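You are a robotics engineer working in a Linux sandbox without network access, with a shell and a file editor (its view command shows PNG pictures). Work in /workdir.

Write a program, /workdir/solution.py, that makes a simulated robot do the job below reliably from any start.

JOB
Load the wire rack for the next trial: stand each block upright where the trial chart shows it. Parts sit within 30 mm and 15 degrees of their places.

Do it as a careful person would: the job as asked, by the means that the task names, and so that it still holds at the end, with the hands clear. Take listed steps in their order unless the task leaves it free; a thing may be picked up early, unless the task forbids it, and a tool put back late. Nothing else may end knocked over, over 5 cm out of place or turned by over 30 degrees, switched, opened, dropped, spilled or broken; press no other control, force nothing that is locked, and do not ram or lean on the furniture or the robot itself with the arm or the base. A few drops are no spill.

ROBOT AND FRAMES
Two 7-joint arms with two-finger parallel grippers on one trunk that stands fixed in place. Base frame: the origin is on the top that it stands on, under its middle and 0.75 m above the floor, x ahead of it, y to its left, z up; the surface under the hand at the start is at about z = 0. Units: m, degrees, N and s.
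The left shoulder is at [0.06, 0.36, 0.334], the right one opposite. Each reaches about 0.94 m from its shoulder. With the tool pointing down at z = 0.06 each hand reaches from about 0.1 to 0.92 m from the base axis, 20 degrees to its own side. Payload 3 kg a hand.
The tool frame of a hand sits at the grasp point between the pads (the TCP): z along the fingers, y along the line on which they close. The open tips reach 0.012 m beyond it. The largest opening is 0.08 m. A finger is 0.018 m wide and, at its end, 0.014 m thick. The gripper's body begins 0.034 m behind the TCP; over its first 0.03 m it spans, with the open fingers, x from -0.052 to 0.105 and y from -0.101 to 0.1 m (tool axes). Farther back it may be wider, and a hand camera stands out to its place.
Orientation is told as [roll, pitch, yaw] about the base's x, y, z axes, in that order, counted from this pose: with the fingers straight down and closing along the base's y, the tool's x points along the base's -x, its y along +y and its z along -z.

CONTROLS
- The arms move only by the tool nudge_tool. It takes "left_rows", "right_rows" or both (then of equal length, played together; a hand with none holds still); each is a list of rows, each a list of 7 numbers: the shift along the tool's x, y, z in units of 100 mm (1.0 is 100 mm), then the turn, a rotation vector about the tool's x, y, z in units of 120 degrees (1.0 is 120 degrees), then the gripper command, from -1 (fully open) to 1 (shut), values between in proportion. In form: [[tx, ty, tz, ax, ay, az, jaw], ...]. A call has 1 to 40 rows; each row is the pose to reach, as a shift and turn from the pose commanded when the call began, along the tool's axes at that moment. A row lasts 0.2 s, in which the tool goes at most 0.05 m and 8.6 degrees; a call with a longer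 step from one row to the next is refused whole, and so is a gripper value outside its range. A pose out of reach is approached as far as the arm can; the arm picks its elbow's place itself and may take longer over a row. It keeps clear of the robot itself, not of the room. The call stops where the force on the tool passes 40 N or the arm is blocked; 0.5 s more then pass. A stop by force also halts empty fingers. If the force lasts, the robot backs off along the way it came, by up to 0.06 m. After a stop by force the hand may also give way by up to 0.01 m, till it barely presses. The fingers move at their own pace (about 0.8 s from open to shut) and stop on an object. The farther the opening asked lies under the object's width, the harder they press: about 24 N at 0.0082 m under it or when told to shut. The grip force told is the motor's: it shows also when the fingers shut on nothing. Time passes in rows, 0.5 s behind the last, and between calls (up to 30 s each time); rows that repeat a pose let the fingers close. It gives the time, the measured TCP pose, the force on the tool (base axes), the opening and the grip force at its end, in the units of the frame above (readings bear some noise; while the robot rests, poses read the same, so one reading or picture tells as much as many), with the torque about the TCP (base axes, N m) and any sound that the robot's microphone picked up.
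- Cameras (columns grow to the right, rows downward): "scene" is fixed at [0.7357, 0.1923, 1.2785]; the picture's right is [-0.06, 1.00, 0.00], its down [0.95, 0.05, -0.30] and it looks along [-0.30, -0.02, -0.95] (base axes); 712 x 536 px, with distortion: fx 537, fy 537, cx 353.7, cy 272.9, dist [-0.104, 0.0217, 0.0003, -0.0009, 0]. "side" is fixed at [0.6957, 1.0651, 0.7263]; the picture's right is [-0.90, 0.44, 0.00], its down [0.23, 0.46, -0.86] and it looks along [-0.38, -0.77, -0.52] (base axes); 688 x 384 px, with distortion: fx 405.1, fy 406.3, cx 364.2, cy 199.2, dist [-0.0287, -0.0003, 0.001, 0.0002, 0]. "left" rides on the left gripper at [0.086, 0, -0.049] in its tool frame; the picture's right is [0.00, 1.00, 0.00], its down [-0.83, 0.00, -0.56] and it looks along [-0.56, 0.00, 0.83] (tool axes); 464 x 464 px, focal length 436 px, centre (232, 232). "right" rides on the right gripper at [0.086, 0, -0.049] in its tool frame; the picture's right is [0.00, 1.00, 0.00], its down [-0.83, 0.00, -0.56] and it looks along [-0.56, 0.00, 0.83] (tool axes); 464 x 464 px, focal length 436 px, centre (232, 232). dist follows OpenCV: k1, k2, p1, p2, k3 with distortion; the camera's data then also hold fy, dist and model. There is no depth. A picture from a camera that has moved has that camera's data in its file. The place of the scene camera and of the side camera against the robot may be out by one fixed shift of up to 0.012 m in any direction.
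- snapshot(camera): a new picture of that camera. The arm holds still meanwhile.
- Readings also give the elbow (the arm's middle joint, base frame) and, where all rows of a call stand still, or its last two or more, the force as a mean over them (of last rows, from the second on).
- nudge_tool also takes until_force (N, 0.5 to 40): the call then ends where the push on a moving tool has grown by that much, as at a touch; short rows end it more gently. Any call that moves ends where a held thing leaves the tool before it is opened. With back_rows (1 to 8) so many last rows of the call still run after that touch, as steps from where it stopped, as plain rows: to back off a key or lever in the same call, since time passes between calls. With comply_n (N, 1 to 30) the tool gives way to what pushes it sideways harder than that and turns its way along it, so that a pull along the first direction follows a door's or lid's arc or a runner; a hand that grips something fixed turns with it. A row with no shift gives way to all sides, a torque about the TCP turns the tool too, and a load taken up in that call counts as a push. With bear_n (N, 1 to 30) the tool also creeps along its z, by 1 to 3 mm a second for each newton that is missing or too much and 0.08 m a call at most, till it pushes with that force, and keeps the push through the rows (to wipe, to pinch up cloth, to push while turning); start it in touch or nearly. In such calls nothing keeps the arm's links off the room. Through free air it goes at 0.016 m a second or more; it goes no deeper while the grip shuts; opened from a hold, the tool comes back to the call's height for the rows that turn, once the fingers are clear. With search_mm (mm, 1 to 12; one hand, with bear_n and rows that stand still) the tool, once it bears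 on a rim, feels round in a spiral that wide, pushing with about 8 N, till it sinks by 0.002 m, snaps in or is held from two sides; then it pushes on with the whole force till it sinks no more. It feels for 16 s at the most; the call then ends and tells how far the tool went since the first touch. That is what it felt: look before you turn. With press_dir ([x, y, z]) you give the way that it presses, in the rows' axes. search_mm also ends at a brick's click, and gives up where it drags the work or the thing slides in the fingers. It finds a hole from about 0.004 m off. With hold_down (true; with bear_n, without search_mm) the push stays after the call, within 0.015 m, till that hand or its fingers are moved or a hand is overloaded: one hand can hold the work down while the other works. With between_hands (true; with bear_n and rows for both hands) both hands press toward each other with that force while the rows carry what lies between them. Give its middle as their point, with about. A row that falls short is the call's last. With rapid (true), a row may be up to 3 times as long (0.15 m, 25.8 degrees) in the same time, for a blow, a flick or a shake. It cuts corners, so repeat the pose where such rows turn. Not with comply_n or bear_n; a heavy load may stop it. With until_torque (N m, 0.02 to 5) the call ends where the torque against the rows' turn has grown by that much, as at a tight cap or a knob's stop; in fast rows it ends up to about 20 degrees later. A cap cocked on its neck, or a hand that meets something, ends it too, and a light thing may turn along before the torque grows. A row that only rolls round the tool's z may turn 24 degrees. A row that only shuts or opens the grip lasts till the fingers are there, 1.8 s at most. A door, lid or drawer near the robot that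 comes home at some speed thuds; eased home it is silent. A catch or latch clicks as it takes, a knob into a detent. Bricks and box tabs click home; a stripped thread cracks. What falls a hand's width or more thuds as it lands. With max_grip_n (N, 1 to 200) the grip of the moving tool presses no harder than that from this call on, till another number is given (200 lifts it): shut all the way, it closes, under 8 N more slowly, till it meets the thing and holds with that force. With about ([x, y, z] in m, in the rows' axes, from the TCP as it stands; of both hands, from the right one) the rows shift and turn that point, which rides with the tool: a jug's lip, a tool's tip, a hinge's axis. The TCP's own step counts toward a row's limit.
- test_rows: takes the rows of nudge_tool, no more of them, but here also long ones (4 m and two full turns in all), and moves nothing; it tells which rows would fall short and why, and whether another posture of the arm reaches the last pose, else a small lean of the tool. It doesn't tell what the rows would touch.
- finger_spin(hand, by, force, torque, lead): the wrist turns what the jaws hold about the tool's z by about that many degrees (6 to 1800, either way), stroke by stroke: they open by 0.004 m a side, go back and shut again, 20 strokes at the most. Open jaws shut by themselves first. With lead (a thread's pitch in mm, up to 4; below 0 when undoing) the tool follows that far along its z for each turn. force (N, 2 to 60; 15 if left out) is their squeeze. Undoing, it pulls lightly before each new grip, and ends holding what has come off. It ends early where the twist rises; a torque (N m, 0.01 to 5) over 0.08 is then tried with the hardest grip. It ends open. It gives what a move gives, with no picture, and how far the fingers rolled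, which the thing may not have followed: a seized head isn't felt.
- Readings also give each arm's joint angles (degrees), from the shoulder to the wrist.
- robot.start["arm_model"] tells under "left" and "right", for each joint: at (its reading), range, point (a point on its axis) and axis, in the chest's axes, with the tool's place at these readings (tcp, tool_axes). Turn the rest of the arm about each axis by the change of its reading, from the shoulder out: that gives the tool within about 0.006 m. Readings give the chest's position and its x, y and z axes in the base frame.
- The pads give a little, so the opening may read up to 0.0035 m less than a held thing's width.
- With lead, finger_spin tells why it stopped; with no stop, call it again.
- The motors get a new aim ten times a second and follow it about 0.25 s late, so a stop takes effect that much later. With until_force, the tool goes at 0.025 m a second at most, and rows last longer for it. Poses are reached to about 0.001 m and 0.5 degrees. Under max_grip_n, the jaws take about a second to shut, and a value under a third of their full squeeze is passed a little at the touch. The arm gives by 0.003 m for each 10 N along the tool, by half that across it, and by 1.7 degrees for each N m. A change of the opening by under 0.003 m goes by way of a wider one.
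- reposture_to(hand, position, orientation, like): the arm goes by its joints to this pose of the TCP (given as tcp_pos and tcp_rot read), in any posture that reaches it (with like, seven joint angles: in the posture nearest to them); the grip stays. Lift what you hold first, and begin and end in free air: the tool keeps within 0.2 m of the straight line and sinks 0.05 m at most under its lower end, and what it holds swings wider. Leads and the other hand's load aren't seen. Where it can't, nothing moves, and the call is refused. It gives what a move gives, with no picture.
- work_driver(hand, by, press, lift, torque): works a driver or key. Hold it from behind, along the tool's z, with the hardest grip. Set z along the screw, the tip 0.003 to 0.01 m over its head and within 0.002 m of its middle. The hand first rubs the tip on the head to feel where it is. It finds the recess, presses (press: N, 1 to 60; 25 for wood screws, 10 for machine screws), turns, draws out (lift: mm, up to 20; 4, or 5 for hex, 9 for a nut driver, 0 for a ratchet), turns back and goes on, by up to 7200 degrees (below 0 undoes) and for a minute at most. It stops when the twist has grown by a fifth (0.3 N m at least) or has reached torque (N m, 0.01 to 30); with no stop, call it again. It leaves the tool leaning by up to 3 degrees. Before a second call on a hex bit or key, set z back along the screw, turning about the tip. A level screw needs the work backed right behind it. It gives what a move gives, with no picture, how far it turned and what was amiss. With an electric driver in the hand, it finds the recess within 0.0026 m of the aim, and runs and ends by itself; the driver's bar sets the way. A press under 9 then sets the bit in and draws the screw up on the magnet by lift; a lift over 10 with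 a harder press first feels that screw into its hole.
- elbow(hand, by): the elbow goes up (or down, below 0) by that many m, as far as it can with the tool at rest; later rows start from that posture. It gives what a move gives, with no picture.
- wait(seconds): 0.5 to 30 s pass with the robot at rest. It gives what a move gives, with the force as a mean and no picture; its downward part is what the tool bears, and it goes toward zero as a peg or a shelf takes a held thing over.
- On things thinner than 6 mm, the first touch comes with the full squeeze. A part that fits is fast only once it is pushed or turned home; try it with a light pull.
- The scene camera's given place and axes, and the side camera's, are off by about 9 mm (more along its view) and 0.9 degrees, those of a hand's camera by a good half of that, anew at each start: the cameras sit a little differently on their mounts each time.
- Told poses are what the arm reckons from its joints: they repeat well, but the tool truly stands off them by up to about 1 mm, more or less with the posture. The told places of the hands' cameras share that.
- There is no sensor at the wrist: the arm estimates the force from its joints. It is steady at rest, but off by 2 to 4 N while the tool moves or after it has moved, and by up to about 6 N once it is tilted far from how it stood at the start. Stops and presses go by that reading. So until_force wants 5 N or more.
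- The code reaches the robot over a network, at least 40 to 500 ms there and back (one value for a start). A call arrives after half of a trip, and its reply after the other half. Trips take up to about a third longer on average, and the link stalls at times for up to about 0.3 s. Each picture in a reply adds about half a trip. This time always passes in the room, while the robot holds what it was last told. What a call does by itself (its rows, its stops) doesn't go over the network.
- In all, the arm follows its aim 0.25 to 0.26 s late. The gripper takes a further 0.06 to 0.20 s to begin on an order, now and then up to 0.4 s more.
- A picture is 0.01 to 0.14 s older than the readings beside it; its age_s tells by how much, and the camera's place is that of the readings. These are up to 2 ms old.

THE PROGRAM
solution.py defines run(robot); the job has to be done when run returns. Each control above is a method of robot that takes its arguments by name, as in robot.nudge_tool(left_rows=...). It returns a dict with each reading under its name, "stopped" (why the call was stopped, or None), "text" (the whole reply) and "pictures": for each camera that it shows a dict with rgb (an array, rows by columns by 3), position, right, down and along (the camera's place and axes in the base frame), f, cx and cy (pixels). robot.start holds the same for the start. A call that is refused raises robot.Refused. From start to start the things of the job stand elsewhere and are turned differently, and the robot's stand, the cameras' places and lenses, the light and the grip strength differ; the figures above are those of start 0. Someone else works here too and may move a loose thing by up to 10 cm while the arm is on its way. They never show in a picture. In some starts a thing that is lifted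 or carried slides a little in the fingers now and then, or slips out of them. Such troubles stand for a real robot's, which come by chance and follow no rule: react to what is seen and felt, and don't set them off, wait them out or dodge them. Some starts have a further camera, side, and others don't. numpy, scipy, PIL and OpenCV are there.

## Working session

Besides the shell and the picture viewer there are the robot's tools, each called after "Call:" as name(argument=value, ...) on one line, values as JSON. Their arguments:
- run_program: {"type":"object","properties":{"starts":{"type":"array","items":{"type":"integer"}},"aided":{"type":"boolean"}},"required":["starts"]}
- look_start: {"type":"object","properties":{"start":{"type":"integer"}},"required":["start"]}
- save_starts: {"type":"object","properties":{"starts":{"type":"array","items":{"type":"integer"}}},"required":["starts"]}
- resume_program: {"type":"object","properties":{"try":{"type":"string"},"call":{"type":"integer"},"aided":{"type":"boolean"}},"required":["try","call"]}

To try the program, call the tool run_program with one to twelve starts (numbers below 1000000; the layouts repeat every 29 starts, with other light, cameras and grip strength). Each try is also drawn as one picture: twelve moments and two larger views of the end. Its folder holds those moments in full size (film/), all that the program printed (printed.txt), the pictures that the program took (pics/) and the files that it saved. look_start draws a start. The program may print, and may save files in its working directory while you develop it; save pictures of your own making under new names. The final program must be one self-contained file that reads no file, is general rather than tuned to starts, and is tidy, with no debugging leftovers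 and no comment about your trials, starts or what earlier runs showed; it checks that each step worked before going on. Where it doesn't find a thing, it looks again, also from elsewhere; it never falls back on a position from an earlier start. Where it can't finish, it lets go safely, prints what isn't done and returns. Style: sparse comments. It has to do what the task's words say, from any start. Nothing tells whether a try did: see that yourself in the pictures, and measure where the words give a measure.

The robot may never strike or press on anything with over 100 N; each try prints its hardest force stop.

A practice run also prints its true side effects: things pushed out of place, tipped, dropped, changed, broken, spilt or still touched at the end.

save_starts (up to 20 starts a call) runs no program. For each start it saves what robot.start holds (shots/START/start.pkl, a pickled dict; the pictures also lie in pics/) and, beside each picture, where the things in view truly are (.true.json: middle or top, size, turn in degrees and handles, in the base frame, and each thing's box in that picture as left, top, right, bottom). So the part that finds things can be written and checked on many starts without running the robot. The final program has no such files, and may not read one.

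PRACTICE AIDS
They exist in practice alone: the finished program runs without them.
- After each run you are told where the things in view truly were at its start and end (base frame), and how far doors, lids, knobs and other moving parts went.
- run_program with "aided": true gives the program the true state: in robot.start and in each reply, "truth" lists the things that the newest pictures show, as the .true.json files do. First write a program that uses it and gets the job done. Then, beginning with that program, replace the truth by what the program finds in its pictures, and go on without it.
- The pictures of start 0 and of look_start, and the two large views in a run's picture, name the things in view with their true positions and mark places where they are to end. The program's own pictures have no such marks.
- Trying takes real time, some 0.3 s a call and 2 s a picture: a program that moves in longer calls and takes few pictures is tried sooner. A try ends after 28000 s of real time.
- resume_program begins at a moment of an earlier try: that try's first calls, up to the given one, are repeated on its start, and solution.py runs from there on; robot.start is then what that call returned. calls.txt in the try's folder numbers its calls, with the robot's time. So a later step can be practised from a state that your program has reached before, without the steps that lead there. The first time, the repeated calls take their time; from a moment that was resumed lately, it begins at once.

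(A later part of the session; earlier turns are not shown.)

```bash
cd /workdir && cat src/c_see.py src/d_rack.py
```

```text
# ---------------------------------------------------------------- seeing boxes

class View:
    """One picture with its camera, edge maps and the depth of the robot's own parts."""

    def __init__(self, camera, picture, mount, balls=(), boxes=()):
        self.camera, self.mount = camera, mount
        self.focal = np.array([picture["f"], picture.get("fy", picture["f"])])
        self.middle = np.array([picture["cx"], picture["cy"]]) - 0.5
        self.origin = np.array(picture["position"], float)
        self.told_axes = np.array([picture["right"], picture["down"], picture["along"]], float).T
        rgb = np.ascontiguousarray(picture["rgb"])
        if "dist" in picture:
            K = np.array([[self.focal[0], 0, self.middle[0]], [0, self.focal[1], self.middle[1]], [0, 0, 1]])
            rgb = cv2.undistort(rgb, K, np.array(picture["dist"], float))
        self.rgb = rgb.astype(np.float32)
        self.size = np.array(rgb.shape[1::-1])
        self.log = cv2.GaussianBlur(np.log(self.rgb + 25), (0, 0), 0.9)
        gx, gy = (cv2.Sobel(self.log, cv2.CV_32F, *d) / 8 for d in ((1, 0), (0, 1)))
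        xx, yy, xy = dot(gx, gx), dot(gy, gy), dot(gx, gy)
        floor = max(0.009 ** 2, 4 * float(np.percentile(xx + yy, 30)))
        self.grain = np.dstack([xx - yy, 2 * xy, xx + yy]) / (xx + yy + floor)[..., None]
        self.robot_depth = np.full(rgb.shape[:2], 9, np.float32)
        self.paint(self.robot_depth, balls, boxes)

    def pose(self):
        return self.origin + self.told_axes @ self.mount[:3], self.told_axes @ from_rotvec(self.mount[3:])

    def project(self, points):
        origin, axes = self.pose()
        seen = (points - origin) @ axes
        depth = seen[..., 2]
        return seen[..., :2] / np.maximum(depth, 0.01)[..., None] * self.focal + self.middle, depth

    def rays(self, pixels):
        flat = (pixels - self.middle) / self.focal
        return np.concatenate([flat, np.ones_like(flat[..., :1])], -1) @ self.pose()[1].T

    def paint(self, depth_map, balls=(), boxes=(), grow=3):
        shapes = []
        for centre, radius in balls:
            ring = np.linspace(0, 2 * np.pi, 16, endpoint=False)[:, None]
            ray = centre - self.pose()[0]
            if norm(ray) > 1.2 * radius:
                a = unit(np.cross(ray, (0.3, 0.9, 0.1)))
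                shapes.append(centre + radius * (np.cos(ring) * a + np.sin(ring) * np.cross(unit(ray), a)))
        for points in shapes + [b.corners() for b in boxes]:
            pixels, depth = self.project(points)
            if depth.min() > 0.01:
                hull = cv2.convexHull(np.clip(pixels, -5000, 5000).round().astype(np.int32))
                mask = np.zeros(depth_map.shape, np.uint8)
                cv2.fillConvexPoly(mask, hull, 1)
                cv2.polylines(mask, [hull], True, 1, 2 * grow)
                np.minimum(depth_map, depth.mean(), out=depth_map, where=mask > 0)
        return depth_map

    def index(self, pixels):
        whole = np.clip(pixels + 0.5, 0, self.size - 1).astype(np.int32)
        return whole[..., 1], whole[..., 0]

    def open_at(self, pixels, depth, depth_map=None, border=2):
        depth_map = self.robot_depth if depth_map is None else depth_map
        inside = ((pixels >= border) & (pixels < self.size - 1 - border)).all(-1)
        return inside & (depth > 0.03) & (depth < depth_map[self.index(pixels)])

    def sees(self, points, others=()):
        free = self.open_at(*self.project(points))
        origin = self.pose()[0]
        for box in others:
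            start = box.local(origin)
            ray = box.local(points) - start + 1e-12
            ends = np.stack([(-box.half - 0.002 - start) / ray, (box.half + 0.002 - start) / ray])
            near, far = ends.min(0).max(-1), ends.max(0).min(-1)
            free &= (near > far) | (near > 1) | (far < 0)
        return free

    def sample(self, image, pixels):
        flat = np.asarray(pixels, np.float32).reshape(-1, pixels.shape[-2], 2)
        values = cv2.remap(image, flat, None, cv2.INTER_LINEAR, borderMode=cv2.BORDER_REPLICATE)
        return values.reshape(pixels.shape[:-1] + image.shape[2:])


def faces_seen(eye, half):
    """For each edge of a box, how many of its two faces look toward an eye given in the box's frame."""
    return ((eye[..., None, :] * EDGE_SIDES > half) & (EDGE_SIDES != 0)).sum(-1)


class Outliner:
    """Scores box poses by how well their edges lie along the edges of some pictures."""

    def __init__(self, views, blur, known=()):
        self.layers = [(view, cv2.GaussianBlur(view.grain, (0, 0), blur(view) if callable(blur) else blur),
                        view.paint(view.robot_depth.copy(), boxes=known, grow=2)) for view in views]

    def score(self, centres, axes, half=BLOCK_HALF, marks=(0.25, 0.75)):
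        total, weight = np.zeros(len(centres)), np.zeros(len(centres))
        offsets = (CORNERS * half) @ axes.T
        for view, grain, depth_map in self.layers:
            pixel, depth = view.project(centres)
            near = np.flatnonzero((depth > 0.06) & (abs(pixel - view.middle) < view.size * 0.55).all(-1))
            corners = view.project(centres[near, None] + offsets)[0].astype(np.float32)
            a = corners[:, EDGES[:, 0]]
            d = corners[:, EDGES[:, 1]] - a
            square = dot(d, d) + 1e-6
            cos2, sin2 = (d[..., 1] ** 2 - d[..., 0] ** 2) / square, -2 * d[..., 0] * d[..., 1] / square
            faces = faces_seen((view.pose()[0] - centres[near]) @ axes, half)
            worth = np.array([0, 1, 0.5])[faces] * np.minimum(np.sqrt(square) / 25, 1) / (7 * len(marks))
            for t in marks:
                at = a + t * d
                w = worth * view.open_at(at, depth[near, None] - 0.02, depth_map)
                g = grain[view.index(at)]
                total[near] += dot(w, g[..., 0] * cos2 + g[..., 1] * sin2)
                weight[near] += w.sum(-1)
        return total / (weight + 0.5)


def edge_matches(view, box, others, reach):
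    """Points on a box's visible edges, the edges' normals in the picture, and how far off the real edges lie."""
    corners = box.corners()
    faces = faces_seen(box.local(view.pose()[0]), box.half)
    edges = EDGES[faces > 0]
    t = np.linspace(0.12, 0.88, 15).reshape(3, 5)[None, :, :, None]
    points = corners[edges[:, 0], None, None] * (1 - t) + corners[edges[:, 1], None, None] * t
    pixels, depth = view.project(points)
    run = pixels[:, -1, -1] - pixels[:, 0, 0]
    normal = np.repeat(unit(run)[:, None, ::-1] * (1, -1), 3, 1)
    use = view.sees(points, others).all(-1) & (norm(run) > 7)[:, None]
    outer = np.repeat((faces[faces > 0] == 1)[:, None], 3, 1)[use]
    points, pixels, normal, depth = points[use][:, 2], pixels[use], normal[use], depth[use][:, 2]
    if not len(points):
        return None
    scale = np.maximum(view.focal[0] / depth / 1100, 1)[:, None]
    steps = np.linspace(-reach - 1, reach + 1, int(4 * reach) + 5)
    across = pixels[:, :, None] + (scale * steps)[:, None, :, None] * normal[:, None, None]
    profile = view.sample(view.log, across).mean(1)
    slope = norm(profile[:, 3:] - profile[:, :-3]) / 1.5
    steps = (steps[3:] + steps[:-3]) / 2
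    peaks = (slope[:, 1:-1] >= slope[:, :-2]) & (slope[:, 1:-1] >= slope[:, 2:])
    merit = peaks * np.sqrt(slope[:, 1:-1]) / (1 + 1.5 * (steps[1:-1] / reach) ** 2)
    row, k = np.arange(len(points)), merit.argmax(1) + 1
    before, top, after = slope[row, k - 1], slope[row, k], slope[row, k + 1]
    shift = steps[k] + 0.25 * np.clip((after - before) / (2 * top - before - after + 1e-9), -1, 1)
    trust = peaks.any(1) * top ** 2 / (top ** 2 + 0.012 ** 2)
    return points, normal, shift, scale[:, 0], trust, np.where(outer, 1, 0.35)


def refine(views, boxes, others=(), reaches=(5, 3, 2, 2), mounts=None, loose=False):
    """Fits resting boxes (and, if given, the cameras' mounts) to the pictures' edges.

    Returns for each box the share of its outline that was found and the amount of it in view."""
    names = list(mounts or ())
    count = 9 * len(boxes) + 6 * len(names)
    for reach in reaches:
        H, g = np.zeros((count, count)), np.zeros(count)
        found, shown = np.zeros(len(boxes)), np.zeros(len(boxes))
        for i, box in enumerate(boxes):
            own = np.arange(9 * i, 9 * i + 9)
            near = [b for b in [*boxes, *others] if b is not box and norm(b.centre - box.centre) < 0.25]
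            for view in views:
                pixel, depth = view.project(box.centre)
                if depth < 0.05 or (abs(pixel - view.middle) > view.size * 0.6).any():
                    continue
                match = edge_matches(view, box, near, reach)
                if match is None:
                    continue
                points, normal, shift, scale, trust, worth = match
                origin, axes = view.pose()
                seen = (points - origin) @ axes
                lever = normal * view.focal / (seen[:, 2] * scale)[:, None]
                by_seen = np.column_stack([lever, -dot(lever, seen[:, :2]) / seen[:, 2]])
                by_point = by_seen @ axes.T
                J = [by_point, np.cross(points - box.centre, by_point),
                     by_point @ box.axes * box.local(points) / box.half]
                columns = own
                if view.camera in names:
                    J += [-by_seen, np.cross(by_seen, seen)]
                    columns = np.r_[own, 9 * len(boxes) + 6 * names.index(view.camera) + np.arange(6)]
                J = np.hstack(J)
                w = trust * worth / (1 + (shift / (0.4 * reach)) ** 2) * 0.5
                H[np.ix_(columns, columns)] += (J.T * w) @ J
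                g[columns] += J.T @ (w * shift)
                found[i] += (worth * trust / (1 + (shift / 1.4) ** 4)).sum()
                shown[i] += worth.sum()
            J, miss = box.priors(loose)
            H[np.ix_(own, own)] += J.T @ J + np.diag(np.repeat([0.02, 0.3, 0.02], 3) ** -2.0)
            g[own] += J.T @ miss
        for k, name in enumerate(names):
            own = 9 * len(boxes) + 6 * k + np.arange(6)
            stiff = np.repeat([0.004, 0.007] if name in SIDES else [0.012, 0.015], 3) ** -2.0
            H[own, own] += stiff
            g[own] -= stiff * mounts[name]
        step = np.linalg.solve(H, g)
        for box, d in zip(boxes, step[:9 * len(boxes)].reshape(-1, 9)):
            box.centre, box.axes, box.half = box.centre + d[:3], from_rotvec(d[3:6]) @ box.axes, box.half + d[6:]
        for name, d in zip(names, step[9 * len(boxes):].reshape(-1, 6)):
            mounts[name] += d
    return found / (shown + 1e-9), shown / 20


class Block(Box):
    """A block and the level that it rests on: a frame whose xy plane is the table or a shelf."""

    def __init__(self, centre, axes, level, half=BLOCK_HALF):
        super().__init__(centre, axes, half)
        self.level = level

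    def turned(self, axis="z", degrees=0):
        """The same box with its sides named anew."""
        R = turn(axis, degrees)
        return Block(self.centre, self.axes @ R, self.level, self.half @ abs(R))

    def upright(self):
        return self.axes[:, 2] @ self.level.axes[:, 2] > 0.9

    def priors(self, loose):
        up = self.level.axes[:, 2]
        k = abs(up @ self.axes).argmax()
        standing = self.axes[:, k] * np.sign(up @ self.axes[:, k])
        J, miss = np.zeros((6, 9)), np.zeros(6)
        J[0, :3], J[0, 6 + k], miss[0] = up, -1, self.half[k] - self.level.local(self.centre)[2]
        J[1:3, 3:6] = self.level.axes[:, :2].T
        miss[1:3] = J[1:3, 3:6] @ np.cross(standing, up)
        J[3:, 6:], miss[3:] = np.eye(3), BLOCK_HALF - self.half
        slack = np.array([0.02, 0.3, 0.3, 2e-4, 2e-4, 2e-4] if loose else [3e-4, 0.003, 0.003, 0.001, 0.001, 0.0015])
        return J / slack[:, None], miss / slack


def resting_poses(level, lying):
    """The height of a resting block's middle and the turns to try for it."""
    if lying:
        return BLOCK_HALF[0], [level.axes @ turn("yz", (90, a)) for a in range(0, 180, 12)]
    return BLOCK_HALF[2], [level.axes @ turn("z", a) for a in range(0, 90, 13)]


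def propose(outliner, level, spots, lying, most):
    """The best block poses on a level, one for each place, among the given spots (level xy)."""
    height, turns = resting_poses(level, lying)
    centres = level.world(np.column_stack([spots, np.full(len(spots), height)]))
    scores = np.array([outliner.score(centres, axes) for axes in turns])
    best, blocks = scores.max(0), []
    while len(blocks) < most and best.max() > 0.15:
        i = best.argmax()
        blocks.append(Block(centres[i], turns[scores[:, i].argmax()], level))
        best[norm(centres - centres[i]) < 0.03] = 0
    return blocks


# ---------------------------------------------------------------- the rack

# Measures of the rack in its own frame: x to the back, y to the robot's left, z up the posts.
RACK_MIDDLE, RACK_LEAN = 0.24, 3.9
FLOORS = (0.174, -0.029, -0.234)
FRONT, BACK, POST, RAIL, WALL = -0.063, 0.064, 0.25, 0.229, 0.063
SLOT_DEPTH = -0.003


class Rack(Box):
    def __init__(self, x, y, yaw):
        super().__init__((x, y, RACK_MIDDLE), turn("yz", (RACK_LEAN, yaw)))
        self.yaw = yaw
        self.shelves = [Box(self.world((0, 0, z)), self.axes) for z in FLOORS]

    def boxes(self):
        parts = [self.part((-0.065, s * (POST - 0.004), -0.244), (-0.056, s * (POST + 0.004), 0.244)) for s in (-1, 1)]
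        for shelf in self.shelves:
            parts += [shelf.part((FRONT - 0.002, -POST, -0.005), (FRONT + 0.002, POST, 0)),
                      shelf.part((FRONT, -RAIL, -0.003), (BACK, RAIL, 0)),
                      shelf.part((BACK - 0.007, -RAIL, 0), (BACK + 0.003, RAIL, WALL + 0.003))]
            parts += [shelf.part((FRONT, s * (RAIL - 0.003), WALL - 0.004), (BACK, s * POST, WALL + 0.004)) for s in (-1, 1)]
        return parts

    def furniture(self):
        """The monitors behind and beside the rack, with room to spare."""
        floor = Box((*self.centre[:2], 0), turn("z", self.yaw))
        return [floor.part((0.185, -0.26, 0.1), (0.4, 0.38, 0.54)), floor.part((0.14, -0.08, 0), (0.4, 0.2, 0.1)),
                floor.part((-0.55, 0.66, 0), (0.15, 0.95, 0.58))]


# ends, radius and weight of the rods that show best; the two posts come first
RODS = [((-0.0604, s * POST, -0.235), (-0.0604, s * POST, 0.24), 0.004, 1.5) for s in (-1, 1)]
RODS += [((FRONT, -POST, z - 0.003), (FRONT, POST, z - 0.003), 0.0015, 1) for z in FLOORS]
RODS += [((BACK, -0.2, z + WALL), (BACK, 0.2, z + WALL), 0.0025, 0.7) for z in FLOORS]
ROD_ENDS, ROD_RADII, ROD_WEIGHTS = np.array([r[:2] for r in RODS]), *np.array([r[2:] for r in RODS]).T


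class RodFinder:
    """Scores straight rods by how well their two outlines lie along the edges of some pictures."""

    def __init__(self, views, blur, known=()):
        self.layers = Outliner(views, blur, known).layers

    def score(self, ends, radii, marks=16):
        """The summed fit of each rod, and the amount of it in view."""
        run = ends[..., 1:, :] - ends[..., :1, :]
        points = ends[..., :1, :] + np.linspace(0.03, 0.97, marks)[:, None] * run
        total, shown = 0, 0
        for view, grain, depth_map in self.layers:
            pixels, depth = view.project(points)
            normal = unit(view.project(points + 0.002 * run)[0] - pixels)[..., ::-1] * (1, -1)
            across = normal * (radii[..., None] * view.focal[0] / np.maximum(depth, 0.05))[..., None]
            g = (view.sample(grain, pixels + across) + view.sample(grain, pixels - across)) / 2
            seen = view.open_at(pixels, depth, depth_map)
            nx, ny = normal[..., 0], normal[..., 1]
            total = total + (seen * (g[..., 0] * (nx * nx - ny * ny) + g[..., 1] * 2 * nx * ny)).mean(-1)
            shown = shown + seen.mean(-1)
        return total, shown

    def fit(self, places):
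        ends = np.array([Rack(*place).world(ROD_ENDS) for place in places])
        total, shown = self.score(ends, ROD_RADII)
        return total @ ROD_WEIGHTS / (shown @ ROD_WEIGHTS + 1)

    def settle(self, place, steps):
        for step in steps:
            places = place + grid_points((-1, -1, -1), (2, 2, 2), 1) * (step, step, 200 * step)
            scores = self.fit(places)
            place = places[scores.argmax()]
        return place, scores.max()


def find_rack(views):
    """Looks for two posts at the right distance, then fits the whole rack. Returns it with its score."""
    coarse = RodFinder(views, 1.8)
    spots = grid_points((0.34, -0.6), (0.66, 0.95), 0.005)
    post = Rack(0, 0, 0).world(ROD_ENDS[0]) + (0.0604, POST, 0)
    total, shown = coarse.score(post + np.pad(spots, ((0, 0), (0, 1)))[:, None], ROD_RADII[:1], 10)
    merit, posts = total / (shown + 0.5), []
    for _ in range(60):
        posts.append(spots[merit.argmax()])
        merit[norm(spots - posts[-1]) < 0.012] = -1
    places = [(*(post + turn("z", yaw)[:2, :2] @ (0.0604, side * POST)), yaw)
              for post in posts for side in (-1, 1) for yaw in range(-16, 17, 2)]
    best = np.argsort(-coarse.fit(places))[:8]
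    place, _ = max((coarse.settle(places[i], (0.004, 0.004, 0.002)) for i in best), key=lambda found: found[1])
    place, score = RodFinder(views, 0.7).settle(place, (0.002, 0.001, 0.001, 0.0005, 0.0005))
    return Rack(*place), score
```

```bash
cd /workdir && cat src/e_plan.py src/f_body.py
```

```text
# ---------------------------------------------------------------- planning moves

FREE_EASE = 1.5
ON_TRACK = 0.06


class Room:
    """What an arm has to keep clear of: boxes, and a grid of the distances to them and to the other arm."""
    LOW, STEP, SHAPE, FAR = np.array([-0.4, -1.0, -0.025]), 0.0125, (112, 168, 84), 0.13

    def __init__(self, boxes, balls=(), base=None):
        self.boxes = list(boxes) + (base.boxes if base else [span((-2, -2, -1), (2, 2, 0))])
        self.ticks = [low + self.STEP * np.arange(n) for low, n in zip(self.LOW, self.SHAPE)]
        self.grid = np.array(base.grid if base else np.broadcast_to(np.minimum(self.ticks[2], self.FAR), self.SHAPE),
                             np.float32)
        for box, radius in [(b, 0) for b in boxes] + [(Box(c, half=(0, 0, 0)), r) for c, r in balls]:
            reach = abs(box.axes) @ box.half + radius + self.FAR
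            cells = tuple(slice(*np.searchsorted(t, (c - r, c + r))) for t, c, r in zip(self.ticks, box.centre, reach))
            x, y, z = np.ix_(*((t[k] - c).astype(np.float32) for t, k, c in zip(self.ticks, cells, box.centre)))
            square = sum(np.maximum(abs(a * x + b * y + c * z) - h, 0) ** 2
                         for (a, b, c), h in zip(box.axes.T.tolist(), box.half.tolist()))
            np.minimum(self.grid[cells], np.sqrt(square) - radius, out=self.grid[cells])

    def distance(self, points):
        cells = ((points - self.LOW) / self.STEP).reshape(-1, 3).T
        return map_coordinates(self.grid, cells, order=1, mode="nearest").reshape(points.shape[:-1])


class Mover:
    """An arm in a room, with or without a load (a box in the tool's frame)."""

    def __init__(self, arm, room, load=None):
        self.arm, self.room, self.load = arm, room, load
        self.hand = arm.hand_balls
        if load is not None:
            centres = load.world(CORNERS * (0.011, 0.011, 0.033))
            self.hand = np.vstack([self.hand, np.column_stack([np.vstack([centres, load.centre]), [0.027] * 8 + [0.038]])])

    def ease(self, q, with_hand=True):
        """How much room each posture has, in units of the least that is needed."""
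        origins, axes = self.arm.frames(q)
        links = self.arm.balls(origins, axes)
        hand = origins[..., 7, None, :] + self.hand[:, :3] @ inverse(axes[..., 7, :, :])
        spare = (self.room.distance(links[..., 3:, :]) - BALL_RADII[3:]).min(-1)
        if with_hand:
            spare = np.minimum(spare, (self.room.distance(hand) - self.hand[:, 3]).min(-1))
        near, far = links[..., :SHOULDER_BALLS, :], np.concatenate([links[..., WRIST_BALLS:, :], hand], -2)
        apart = np.sqrt(abs(dot(near, near)[..., None] + dot(far, far)[..., None, :] - 2 * near @ inverse(far)))
        own = (apart - BALL_RADII[:SHOULDER_BALLS, None] - np.r_[BALL_RADII[WRIST_BALLS:], self.hand[:, 3]]).min((-1, -2))
        return np.minimum(np.minimum(spare / 0.011, own / 0.015), self.arm.slack(q) / np.radians(6))

    def ease_along(self, q, P, R):
        """The least ease of the links on tool paths whose gaps round the hand are known, and the last postures."""
        track, jumps = self.arm.follow(q, P, R)
        return np.where(jumps.any(1), 0, self.ease(track, False).min(1)), track[:, -1]


def strain(ease):
    return 4 / np.maximum(ease, 0.1) ** 2


class Goal:
    """Tool paths that lead from free air to where the work is, and the postures from which they succeed."""

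    def __init__(self, mover, P, R, costs=None, most=700):
        """P and R run from the work outward."""
        self.mover, self.P, self.R = mover, P, R
        self.costs = np.zeros(len(P)) if costs is None else costs
        shared = P.shape[1] > 1
        first = mover.arm.postures(P[0, 0], R[0, 0]) if shared and len(P) else None
        found = [first if shared else mover.arm.postures(p[0], r[0], 24) for p, r in zip(P, R)]
        q = np.vstack(found + [np.zeros((0, 7))])
        which = np.repeat(np.arange(len(P)), [len(f) for f in found])
        keep = RANDOM.permutation(np.flatnonzero(mover.ease(q, False) >= 1))[:most]
        q, which = q[keep], which[keep]
        ease, q = mover.ease_along(q, P[which], R[which])
        ease = np.where(mover.ease(q) >= FREE_EASE + 0.1, ease, 0)
        good = ease >= 1.05
        self.q, self.which = q[good], which[good]
        self.onward, self.tree = None, None
        self.effort = self.price(self.q, self.which, ease[good])

    def price(self, q, which, ease):
        low_elbow = 3 * np.maximum(0.5 - self.mover.arm.elbow_height(q), 0)
        return strain(ease) + self.costs[which] + low_elbow + self.way_on(q)

    def way_on(self, q):
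        if self.onward is None:
            return 0
        return (1.5 * norm(q[:, None] - self.onward.q) + self.onward.effort).min(1)

    def lead_to(self, goal):
        """Prefers the postures that are close to those of the next goal."""
        self.onward = goal
        self.effort = self.effort + self.way_on(self.q)

    def __bool__(self):
        return len(self.q) > 0


def ways_out(p, R, up, sheltered, count):
    """Random tool paths away from a grip pose: upward, or first backward from under a shelf."""
    side = unit(R[:, 1] - (R[:, 1] @ up) * up)
    back = np.cross(up, side)
    lean = np.degrees(np.arctan2(-R[:, 2] @ back, -R[:, 2] @ up))
    if sheltered and lean < 0:
        side, back, lean = -side, -back, -lean
    # back, aside, up, share of the lean taken back, swing
    low, high = np.array([[(0.06, 0, 0.016, 0, 0), (0.10, -0.07, 0.02, 0, -15), (0.11, -0.14, 0.03, 0.1, -35)],
                          [(0.07, 0, 0.03, 0.35, 0), (0.15, 0.07, 0.08, 0.9, 15), (0.19, 0.14, 0.17, 1.1, 35)]]
                         if sheltered else
                         [[(0, 0, 0.045, 0, 0), (-0.01, -0.01, 0.085, 0, -8), (-0.03, -0.05, 0.13, 0, -25)],
                          [(0.004, 0, 0.05, 0.15, 0), (0.04, 0.01, 0.12, 0.7, 8), (0.1, 0.05, 0.19, 1.1, 25)]])
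    shares = np.clip(RANDOM.random((count, 1, 5)) + RANDOM.normal(0, 0.15, (count, 3, 5)), 0, 1)
    keys = np.concatenate([np.tile([[0] * 5, [0, 0, 0.014, 0, 0]], (count, 1, 1)), low + shares * (high - low)], 1)
    knots, steps = [0, 1, 6, 11, 16], np.arange(17)
    keys = np.array([np.interp(steps, knots, row) for row in np.eye(5)]).T @ keys
    swing, untilt = np.radians(keys[..., 4:]), np.radians(keys[..., 3:4] * lean)
    return p + keys[..., :3] @ np.array([back, side, up]), from_rotvec(swing * up) @ from_rotvec(untilt * side) @ R


def hand_room(mover, P, R, block, opening):
    """For paths from a block outward, the room round the hand, empty and loaded, in units of what is needed."""
    needed = np.interp(np.arange(P.shape[1]), [0, 3, 12], [0.004, 0.005, 0.014])
    boxes = [b for b in mover.room.boxes if b.distance(block.centre) < 0.45]
    hand = mover.arm.hand(opening)
    gaps = swept_gaps(hand, P, R, boxes)
    if P.shape[1] > 1:
        gaps[:, 1:] = np.minimum(gaps[:, 1:], swept_gaps([mover.load], P[:, 1:], R[:, 1:], boxes))
    brushes = swept_gaps(hand, P, R, [block], 0.01).min(1) < min(0.004, opening / 2 - block.half[0] - 0.001)
    return np.where(brushes, 0, (gaps / needed).min(1))


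def station(mover, p, R, block, opening, sheltered, in_view=False, count=40):
    """The ways to and from a grip pose on a resting block."""
    if hand_room(mover, p[None, None], R[None, None], block, opening)[0] < 1:
        return None
    if not (mover.ease(mover.arm.postures(p, R), False) > 1.05).any():
        return None
    P, Rs = ways_out(p, R, block.level.axes[:, 2], sheltered, 5 * count)
    eye = P[:, -1] + Rs[:, -1] @ CAMERA_AT
    off = angle_between(block.centre - eye, Rs[:, -1] @ CAMERA_AXES[:, 2])
    outer = P[:, -1, None] + mover.hand[:, :3] @ inverse(Rs[:, -1])
    free = (mover.room.distance(outer) - mover.hand[:, 3]).min(1) > 0.018
    keep = np.flatnonzero(free & (off < (15 if in_view else 180)))[:count]
    if not len(keep):
        return None
    P, Rs, off = P[keep], Rs[keep], off[keep]
    room = hand_room(mover, P, Rs, block, opening)
    good = room >= 1
    costs = strain(room) / 2 + 2 * norm(P[:, -1] - p) + 0.3 * (off > 18)
    return Goal(mover, P[good], Rs[good], costs[good], 18 * count) or None


class Node:
    """A posture in a tree of moves. Its track leads from its parent to it; `aim` is a node of the other tree."""

    def __init__(self, q, parent=None, track=None, cost=0.0, swivel=False, aim=None, which=None):
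        self.q, self.parent, self.track, self.cost, self.swivel, self.aim = q, parent, track, cost, swivel, aim
        self.which = parent.which if parent else which
        self.tries = 0

    def root(self):
        return self.parent.root() if self.parent else self


def reach_out(mover, parents, targets, aims):
    """Leads the tool the way of straight joint moves toward some postures, as far as it can go."""
    arm, starts = mover.arm, np.array([n.q for n in parents])
    P, R = arm.tool(starts[:, None] + np.linspace(0, 1, 9)[:, None] * (targets - starts)[:, None])
    turns = norm(to_rotvec(inverse(R[:, :-1]) @ R[:, 1:])).max(1)
    counts = np.ceil(np.max([norm(np.diff(P, axis=1)).max(1) * 8 / 0.04, turns * 8 / 0.125,
                             abs(targets - starts).max(1) / 0.13], 0) + 1e-6).astype(int)
    tracks = np.repeat(starts[:, None], counts.max() + 1, 1)
    prices, done, live = np.zeros(tracks.shape[:2]), np.zeros(len(starts), int), np.arange(len(starts))
    at, at_first = P[:, 0], mover.ease(starts)
    for t in range(1, counts.max() + 1):
        p, R = arm.tool(starts[live] + (t / counts[live])[:, None] * (targets - starts)[live])
        before = tracks[live, t - 1]
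        q = arm.step(arm.step(before, p, R), p, R)
        ease = mover.ease(q)
        tilt = 0 if mover.load is None else 1 - R[:, 2] @ mover.load.axes[:, 2]
        low = 8 * np.maximum(0.24 - p[:, 2], 0)
        prices[live, t] = (norm(q - before) + 3 * norm(p - at[live])) * (0.6 + strain(ease) + tilt + low)
        fine = (ease >= np.minimum(FREE_EASE, at_first[live] + 0.1 * (t - 2))) & (abs(q - before).max(1) < 0.22)
        live = live[fine]
        at[live], tracks[live, t], done[live] = p[fine], q[fine], t
        live = live[counts[live] > t]
        if not len(live):
            break
    whole = done == counts
    return [Node(track[n], parent, track[:n + 1], parent.cost + 0.3 + price[:n + 1].sum(), aim=aim if ok else None)
            for parent, track, price, n, ok, aim in zip(parents, tracks, prices, done - 2 * ~whole, whole, aims)
            if ok or n > 2]


def swivel(mover, parents):
    """Swings the elbow up and down with the tool at rest. Returns the nodes along each swing."""
    arm = mover.arm
    parents = [n for n in parents for _ in (1, -1)]
    way, track = np.tile([1, -1], len(parents) // 2), [np.array([n.q for n in parents])]
    p, R = arm.tool(track[0])
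    start = height = arm.elbow_height(track[0])
    live, swings = np.ones(len(parents), bool), [[] for _ in parents]
    while live.any() and len(track) < 32:
        q = track[-1]
        rise = (arm.elbow_height(q[:, None] + 1e-3 * np.eye(7)) - height[:, None]) / 1e-3
        q = arm.step(q + 0.08 * unit(arm.step(q, p, R, unit(rise) * way[:, None]) - arm.step(q, p, R)), p, R)
        height, before = arm.elbow_height(q), height
        ease, slope = mover.ease(q), (height - before) * way / 0.08
        live &= (ease >= FREE_EASE) & (slope > 0.012)
        track.append(q)
        for i in np.flatnonzero(live & (abs(height - start) > 0.006)):
            cost = parents[i].cost + 0.7 + 0.05 * len(track) + 0.02 / slope[i]
            swings[i].append(Node(q[i], parents[i], np.array([track[0][i], q[i]]), cost, True, parents[i].aim))
    return swings


def draw_by(costs, spread):
    """An index along the last axis, the cheaper the likelier."""
    return (RANDOM.gumbel(size=costs.shape) - costs / spread).argmax(-1)


def detours(arm, starts, aims, spread):
    """Random postures on the way to some aims, many of them with the hand raised."""
    count = len(starts)
    q = starts + RANDOM.uniform(0, 0.7, (count, 1)) * (aims - starts)
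    q += RANDOM.normal(0, 1, (count, 7)) * RANDOM.uniform(0.1, spread, (count, 1))
    lift = np.outer(RANDOM.random(count) < 0.6, 0.04 * UP)
    for _ in range(3):
        p, R = arm.tool(q)
        q = arm.step(q, p + lift, R)
    return np.clip(q, arm.low + (0.25, 0.25, 0.25, 0.12, 0.25, 0.2, 0.25), arm.high - 0.25)


def route(mover, q, goal, laps=30, width=64):
    """Grows trees of moves from a posture and from a goal till they meet.

    Returns a node at that posture whose parents lead into the goal, or None."""
    arm = mover.arm
    goal.tree = goal.tree or [Node(q, cost=c, which=k) for q, c, k in zip(goal.q, goal.effort, goal.which)]
    start, best, best_cost, spare_laps = Node(q), None, np.inf, 3
    (p, R), (P, Rs) = arm.tool(q), arm.tool(np.array([n.q for n in goal.tree]))
    here = np.flatnonzero((norm(P - p) < 0.005) & (abs(Rs - R).max((1, 2)) < 0.03))
    start.aim = min((goal.tree[i] for i in here), key=lambda n: norm(n.q - q), default=None)
    ahead = [start]
    for lap in range(laps):
        forward = lap % 2 == 0
        mine, theirs = (ahead, goal.tree) if forward else (goal.tree, ahead)
        (own, own_costs), (other, other_costs) = (
            (np.array([n.q for n in tree]), np.array([n.cost + 0.4 * n.tries for n in tree])) for tree in (mine, theirs))
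        to_go = 2.5 * np.sqrt(abs(dot(own, own)[:, None] + dot(other, other) - 2 * own @ other.T)) + other_costs
        picks = draw_by(np.tile(own_costs + to_go.min(1), (width, 1)), 0.6 + 0.03 * lap)
        aims = draw_by(to_go[picks], 0.5 + 0.02 * lap)
        stray = RANDOM.random(width) < 0.5
        targets = np.where(stray[:, None], detours(arm, own[picks], other[aims], 0.45 + 0.02 * lap), other[aims])
        new = reach_out(mover, [mine[i] for i in picks], targets, [None if s else theirs[i] for s, i in zip(stray, aims)])
        for i in set(picks):
            mine[i].tries += 1
        met = [n for n in new + [start] * (lap == 0) if n.aim]
        closest = sorted(met, key=lambda n: n.cost + n.aim.cost + norm(n.q - n.aim.q))[:10]
        swings = swivel(mover, [n for n in closest + [mine[i] for i in set(picks[:4])] if not n.swivel] or [mine[0]])
        met += [n for swing in swings for n in swing if n.aim]
        mine += new + [n for swing in swings for n in swing[3::5]]
        pairs = [(n, n.aim) if forward else (n.aim, n) for n in met if abs(n.q - n.aim.q).max() < ON_TRACK]
        ends = [n for n in met if forward and not n.aim.parent]
        if ends:
            which, there = np.array([n.aim.which for n in ends]), np.array([n.q for n in ends])
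            ease = mover.ease_along(there, goal.P[which, ::-1], goal.R[which, ::-1])[0]
            efforts = goal.price(there, which, ease)
            pairs += [(n, Node(n.q, cost=c, which=k)) for n, c, k, e in zip(ends, efforts, which, ease) if e >= 1.05]
        for pair in pairs:
            if pair[0].cost + pair[1].cost < best_cost and pair[0].root() is start:
                best, best_cost = pair, pair[0].cost + pair[1].cost
        spare_laps -= best is not None
        if spare_laps < 0 or best and start.aim:
            break
    if best is None:
        return None
    node, chain = best
    goal.tree.append(chain)
    while node.parent:
        chain = Node(node.parent.q, chain, node.track[::-1], chain.cost + node.cost - node.parent.cost, node.swivel)
        goal.tree.append(chain)
        node = node.parent
    return chain


# ---------------------------------------------------------------- driving the robot

class Halted(Exception):
    """A move ended before its last row."""


class Body:
    def __init__(self, robot):
        self.robot, self.state = robot, robot.start
        self.arms = {name: Arm(name, robot.start) for name in SIDES}
        self.mounts = {name: np.zeros(6) for name in SIDES}
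        self.jaw = dict.fromkeys(SIDES, -1.0)

    def other(self, arm):
        return self.arms[SIDES[arm.name == "left"]]

    def posture(self, arm):
        return arm.posture(self.state[arm.name + "_joint angles"])

    def pose(self, arm):
        return np.array(self.state[arm.name + "_tcp_pos"]), turn("xyz", self.state[arm.name + "_tcp_rot"]) @ TOOL_DOWN

    def gap(self, arm):
        return self.state[arm.name + "_finger_gap"]

    def balls(self, arm, hand=True):
        p, R = self.pose(arm)
        balls = list(zip(arm.balls(*arm.frames(self.posture(arm))), BALL_RADII))
        return balls + list(zip(p + arm.hand_balls[:, :3] @ R.T, arm.hand_balls[:, 3])) * hand

    def move(self, arm, P, R, pace=0.045, **options):
        """Takes the tool through some poses, by at most `pace` metres a row."""
        poses = [self.pose(arm)]
        for p1, R1 in zip(P, R):
            p0, R0 = poses[-1]
            twist = to_rotvec(R0.T @ R1)
            count = int(max(norm(p1 - p0) / pace, norm(twist) / min(0.14, 5 * pace))) + 1
            poses += [(p0 + t * (p1 - p0), R0 @ from_rotvec(t * twist)) for t in np.arange(1, count + 1) / count]
        for first in range(1, len(poses), 38):
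            p0, R0 = self.pose(arm)
            rows = [[*((p - p0) @ R0 * 10).tolist(), *(np.degrees(to_rotvec(R0.T @ r)) / 120).tolist(), self.jaw[arm.name]]
                    for p, r in poses[first:first + 38]]
            self.state = self.robot.nudge_tool(**{arm.name + "_rows": rows}, **options)
            if self.state["stopped"]:
                raise Halted(self.state["stopped"])

    def grip(self, arm, opening):
        jaw = float(1 - 2 * np.clip(opening / OPEN, 0, 1))
        if jaw != self.jaw[arm.name]:
            self.jaw[arm.name] = jaw
            self.state = self.robot.nudge_tool(**{arm.name + "_rows": [[0, 0, 0, 0, 0, 0, jaw]] * 2})

    def swivel(self, arm, q):
        by = float(arm.elbow_height(q) - arm.elbow_height(self.posture(arm)))
        self.state = self.robot.elbow(hand=arm.name, by=by + 0.004 * np.sign(by))

    def view(self, arm):
        picture = self.robot.snapshot(camera=arm.name)["pictures"][arm.name]
        balls, boxes = [], []
        for a in self.arms.values():
            balls += self.balls(a, hand=False)
            boxes += [b.carried(*self.pose(a)) for b in a.hand(self.gap(a))] + a.column
        return View(arm.name, picture, self.mounts[arm.name], balls, boxes)

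    def travel(self, mover, goal, node=None):
        """Brings the tool to the outer end of one of a goal's paths. Returns that path, or None."""
        arm, failures = mover.arm, 0
        for _ in range(24):
            q = self.posture(arm)
            if node and not node.parent:
                P, R = goal.P[node.which], goal.R[node.which]
                there = norm(P[-1] - self.pose(arm)[0]) < 0.008
                if there and mover.ease_along(q[None], P[None, ::-1], R[None, ::-1])[0] > 0.8:
                    return P, R
                goal.tree = [n for n in goal.tree if n.parent or n is not node]
            if not node or not node.parent or abs(node.q - q).max() > 1.5 * ON_TRACK:
                node = route(mover, q, goal)
                failures += not node
            if failures > 2:
                break
            if node and node.parent:
                if node.swivel:
                    self.swivel(arm, node.parent.q)
                else:
                    self.move(arm, *arm.tool(node.track[-2::-1]))
                node = node.parent
        return None
```

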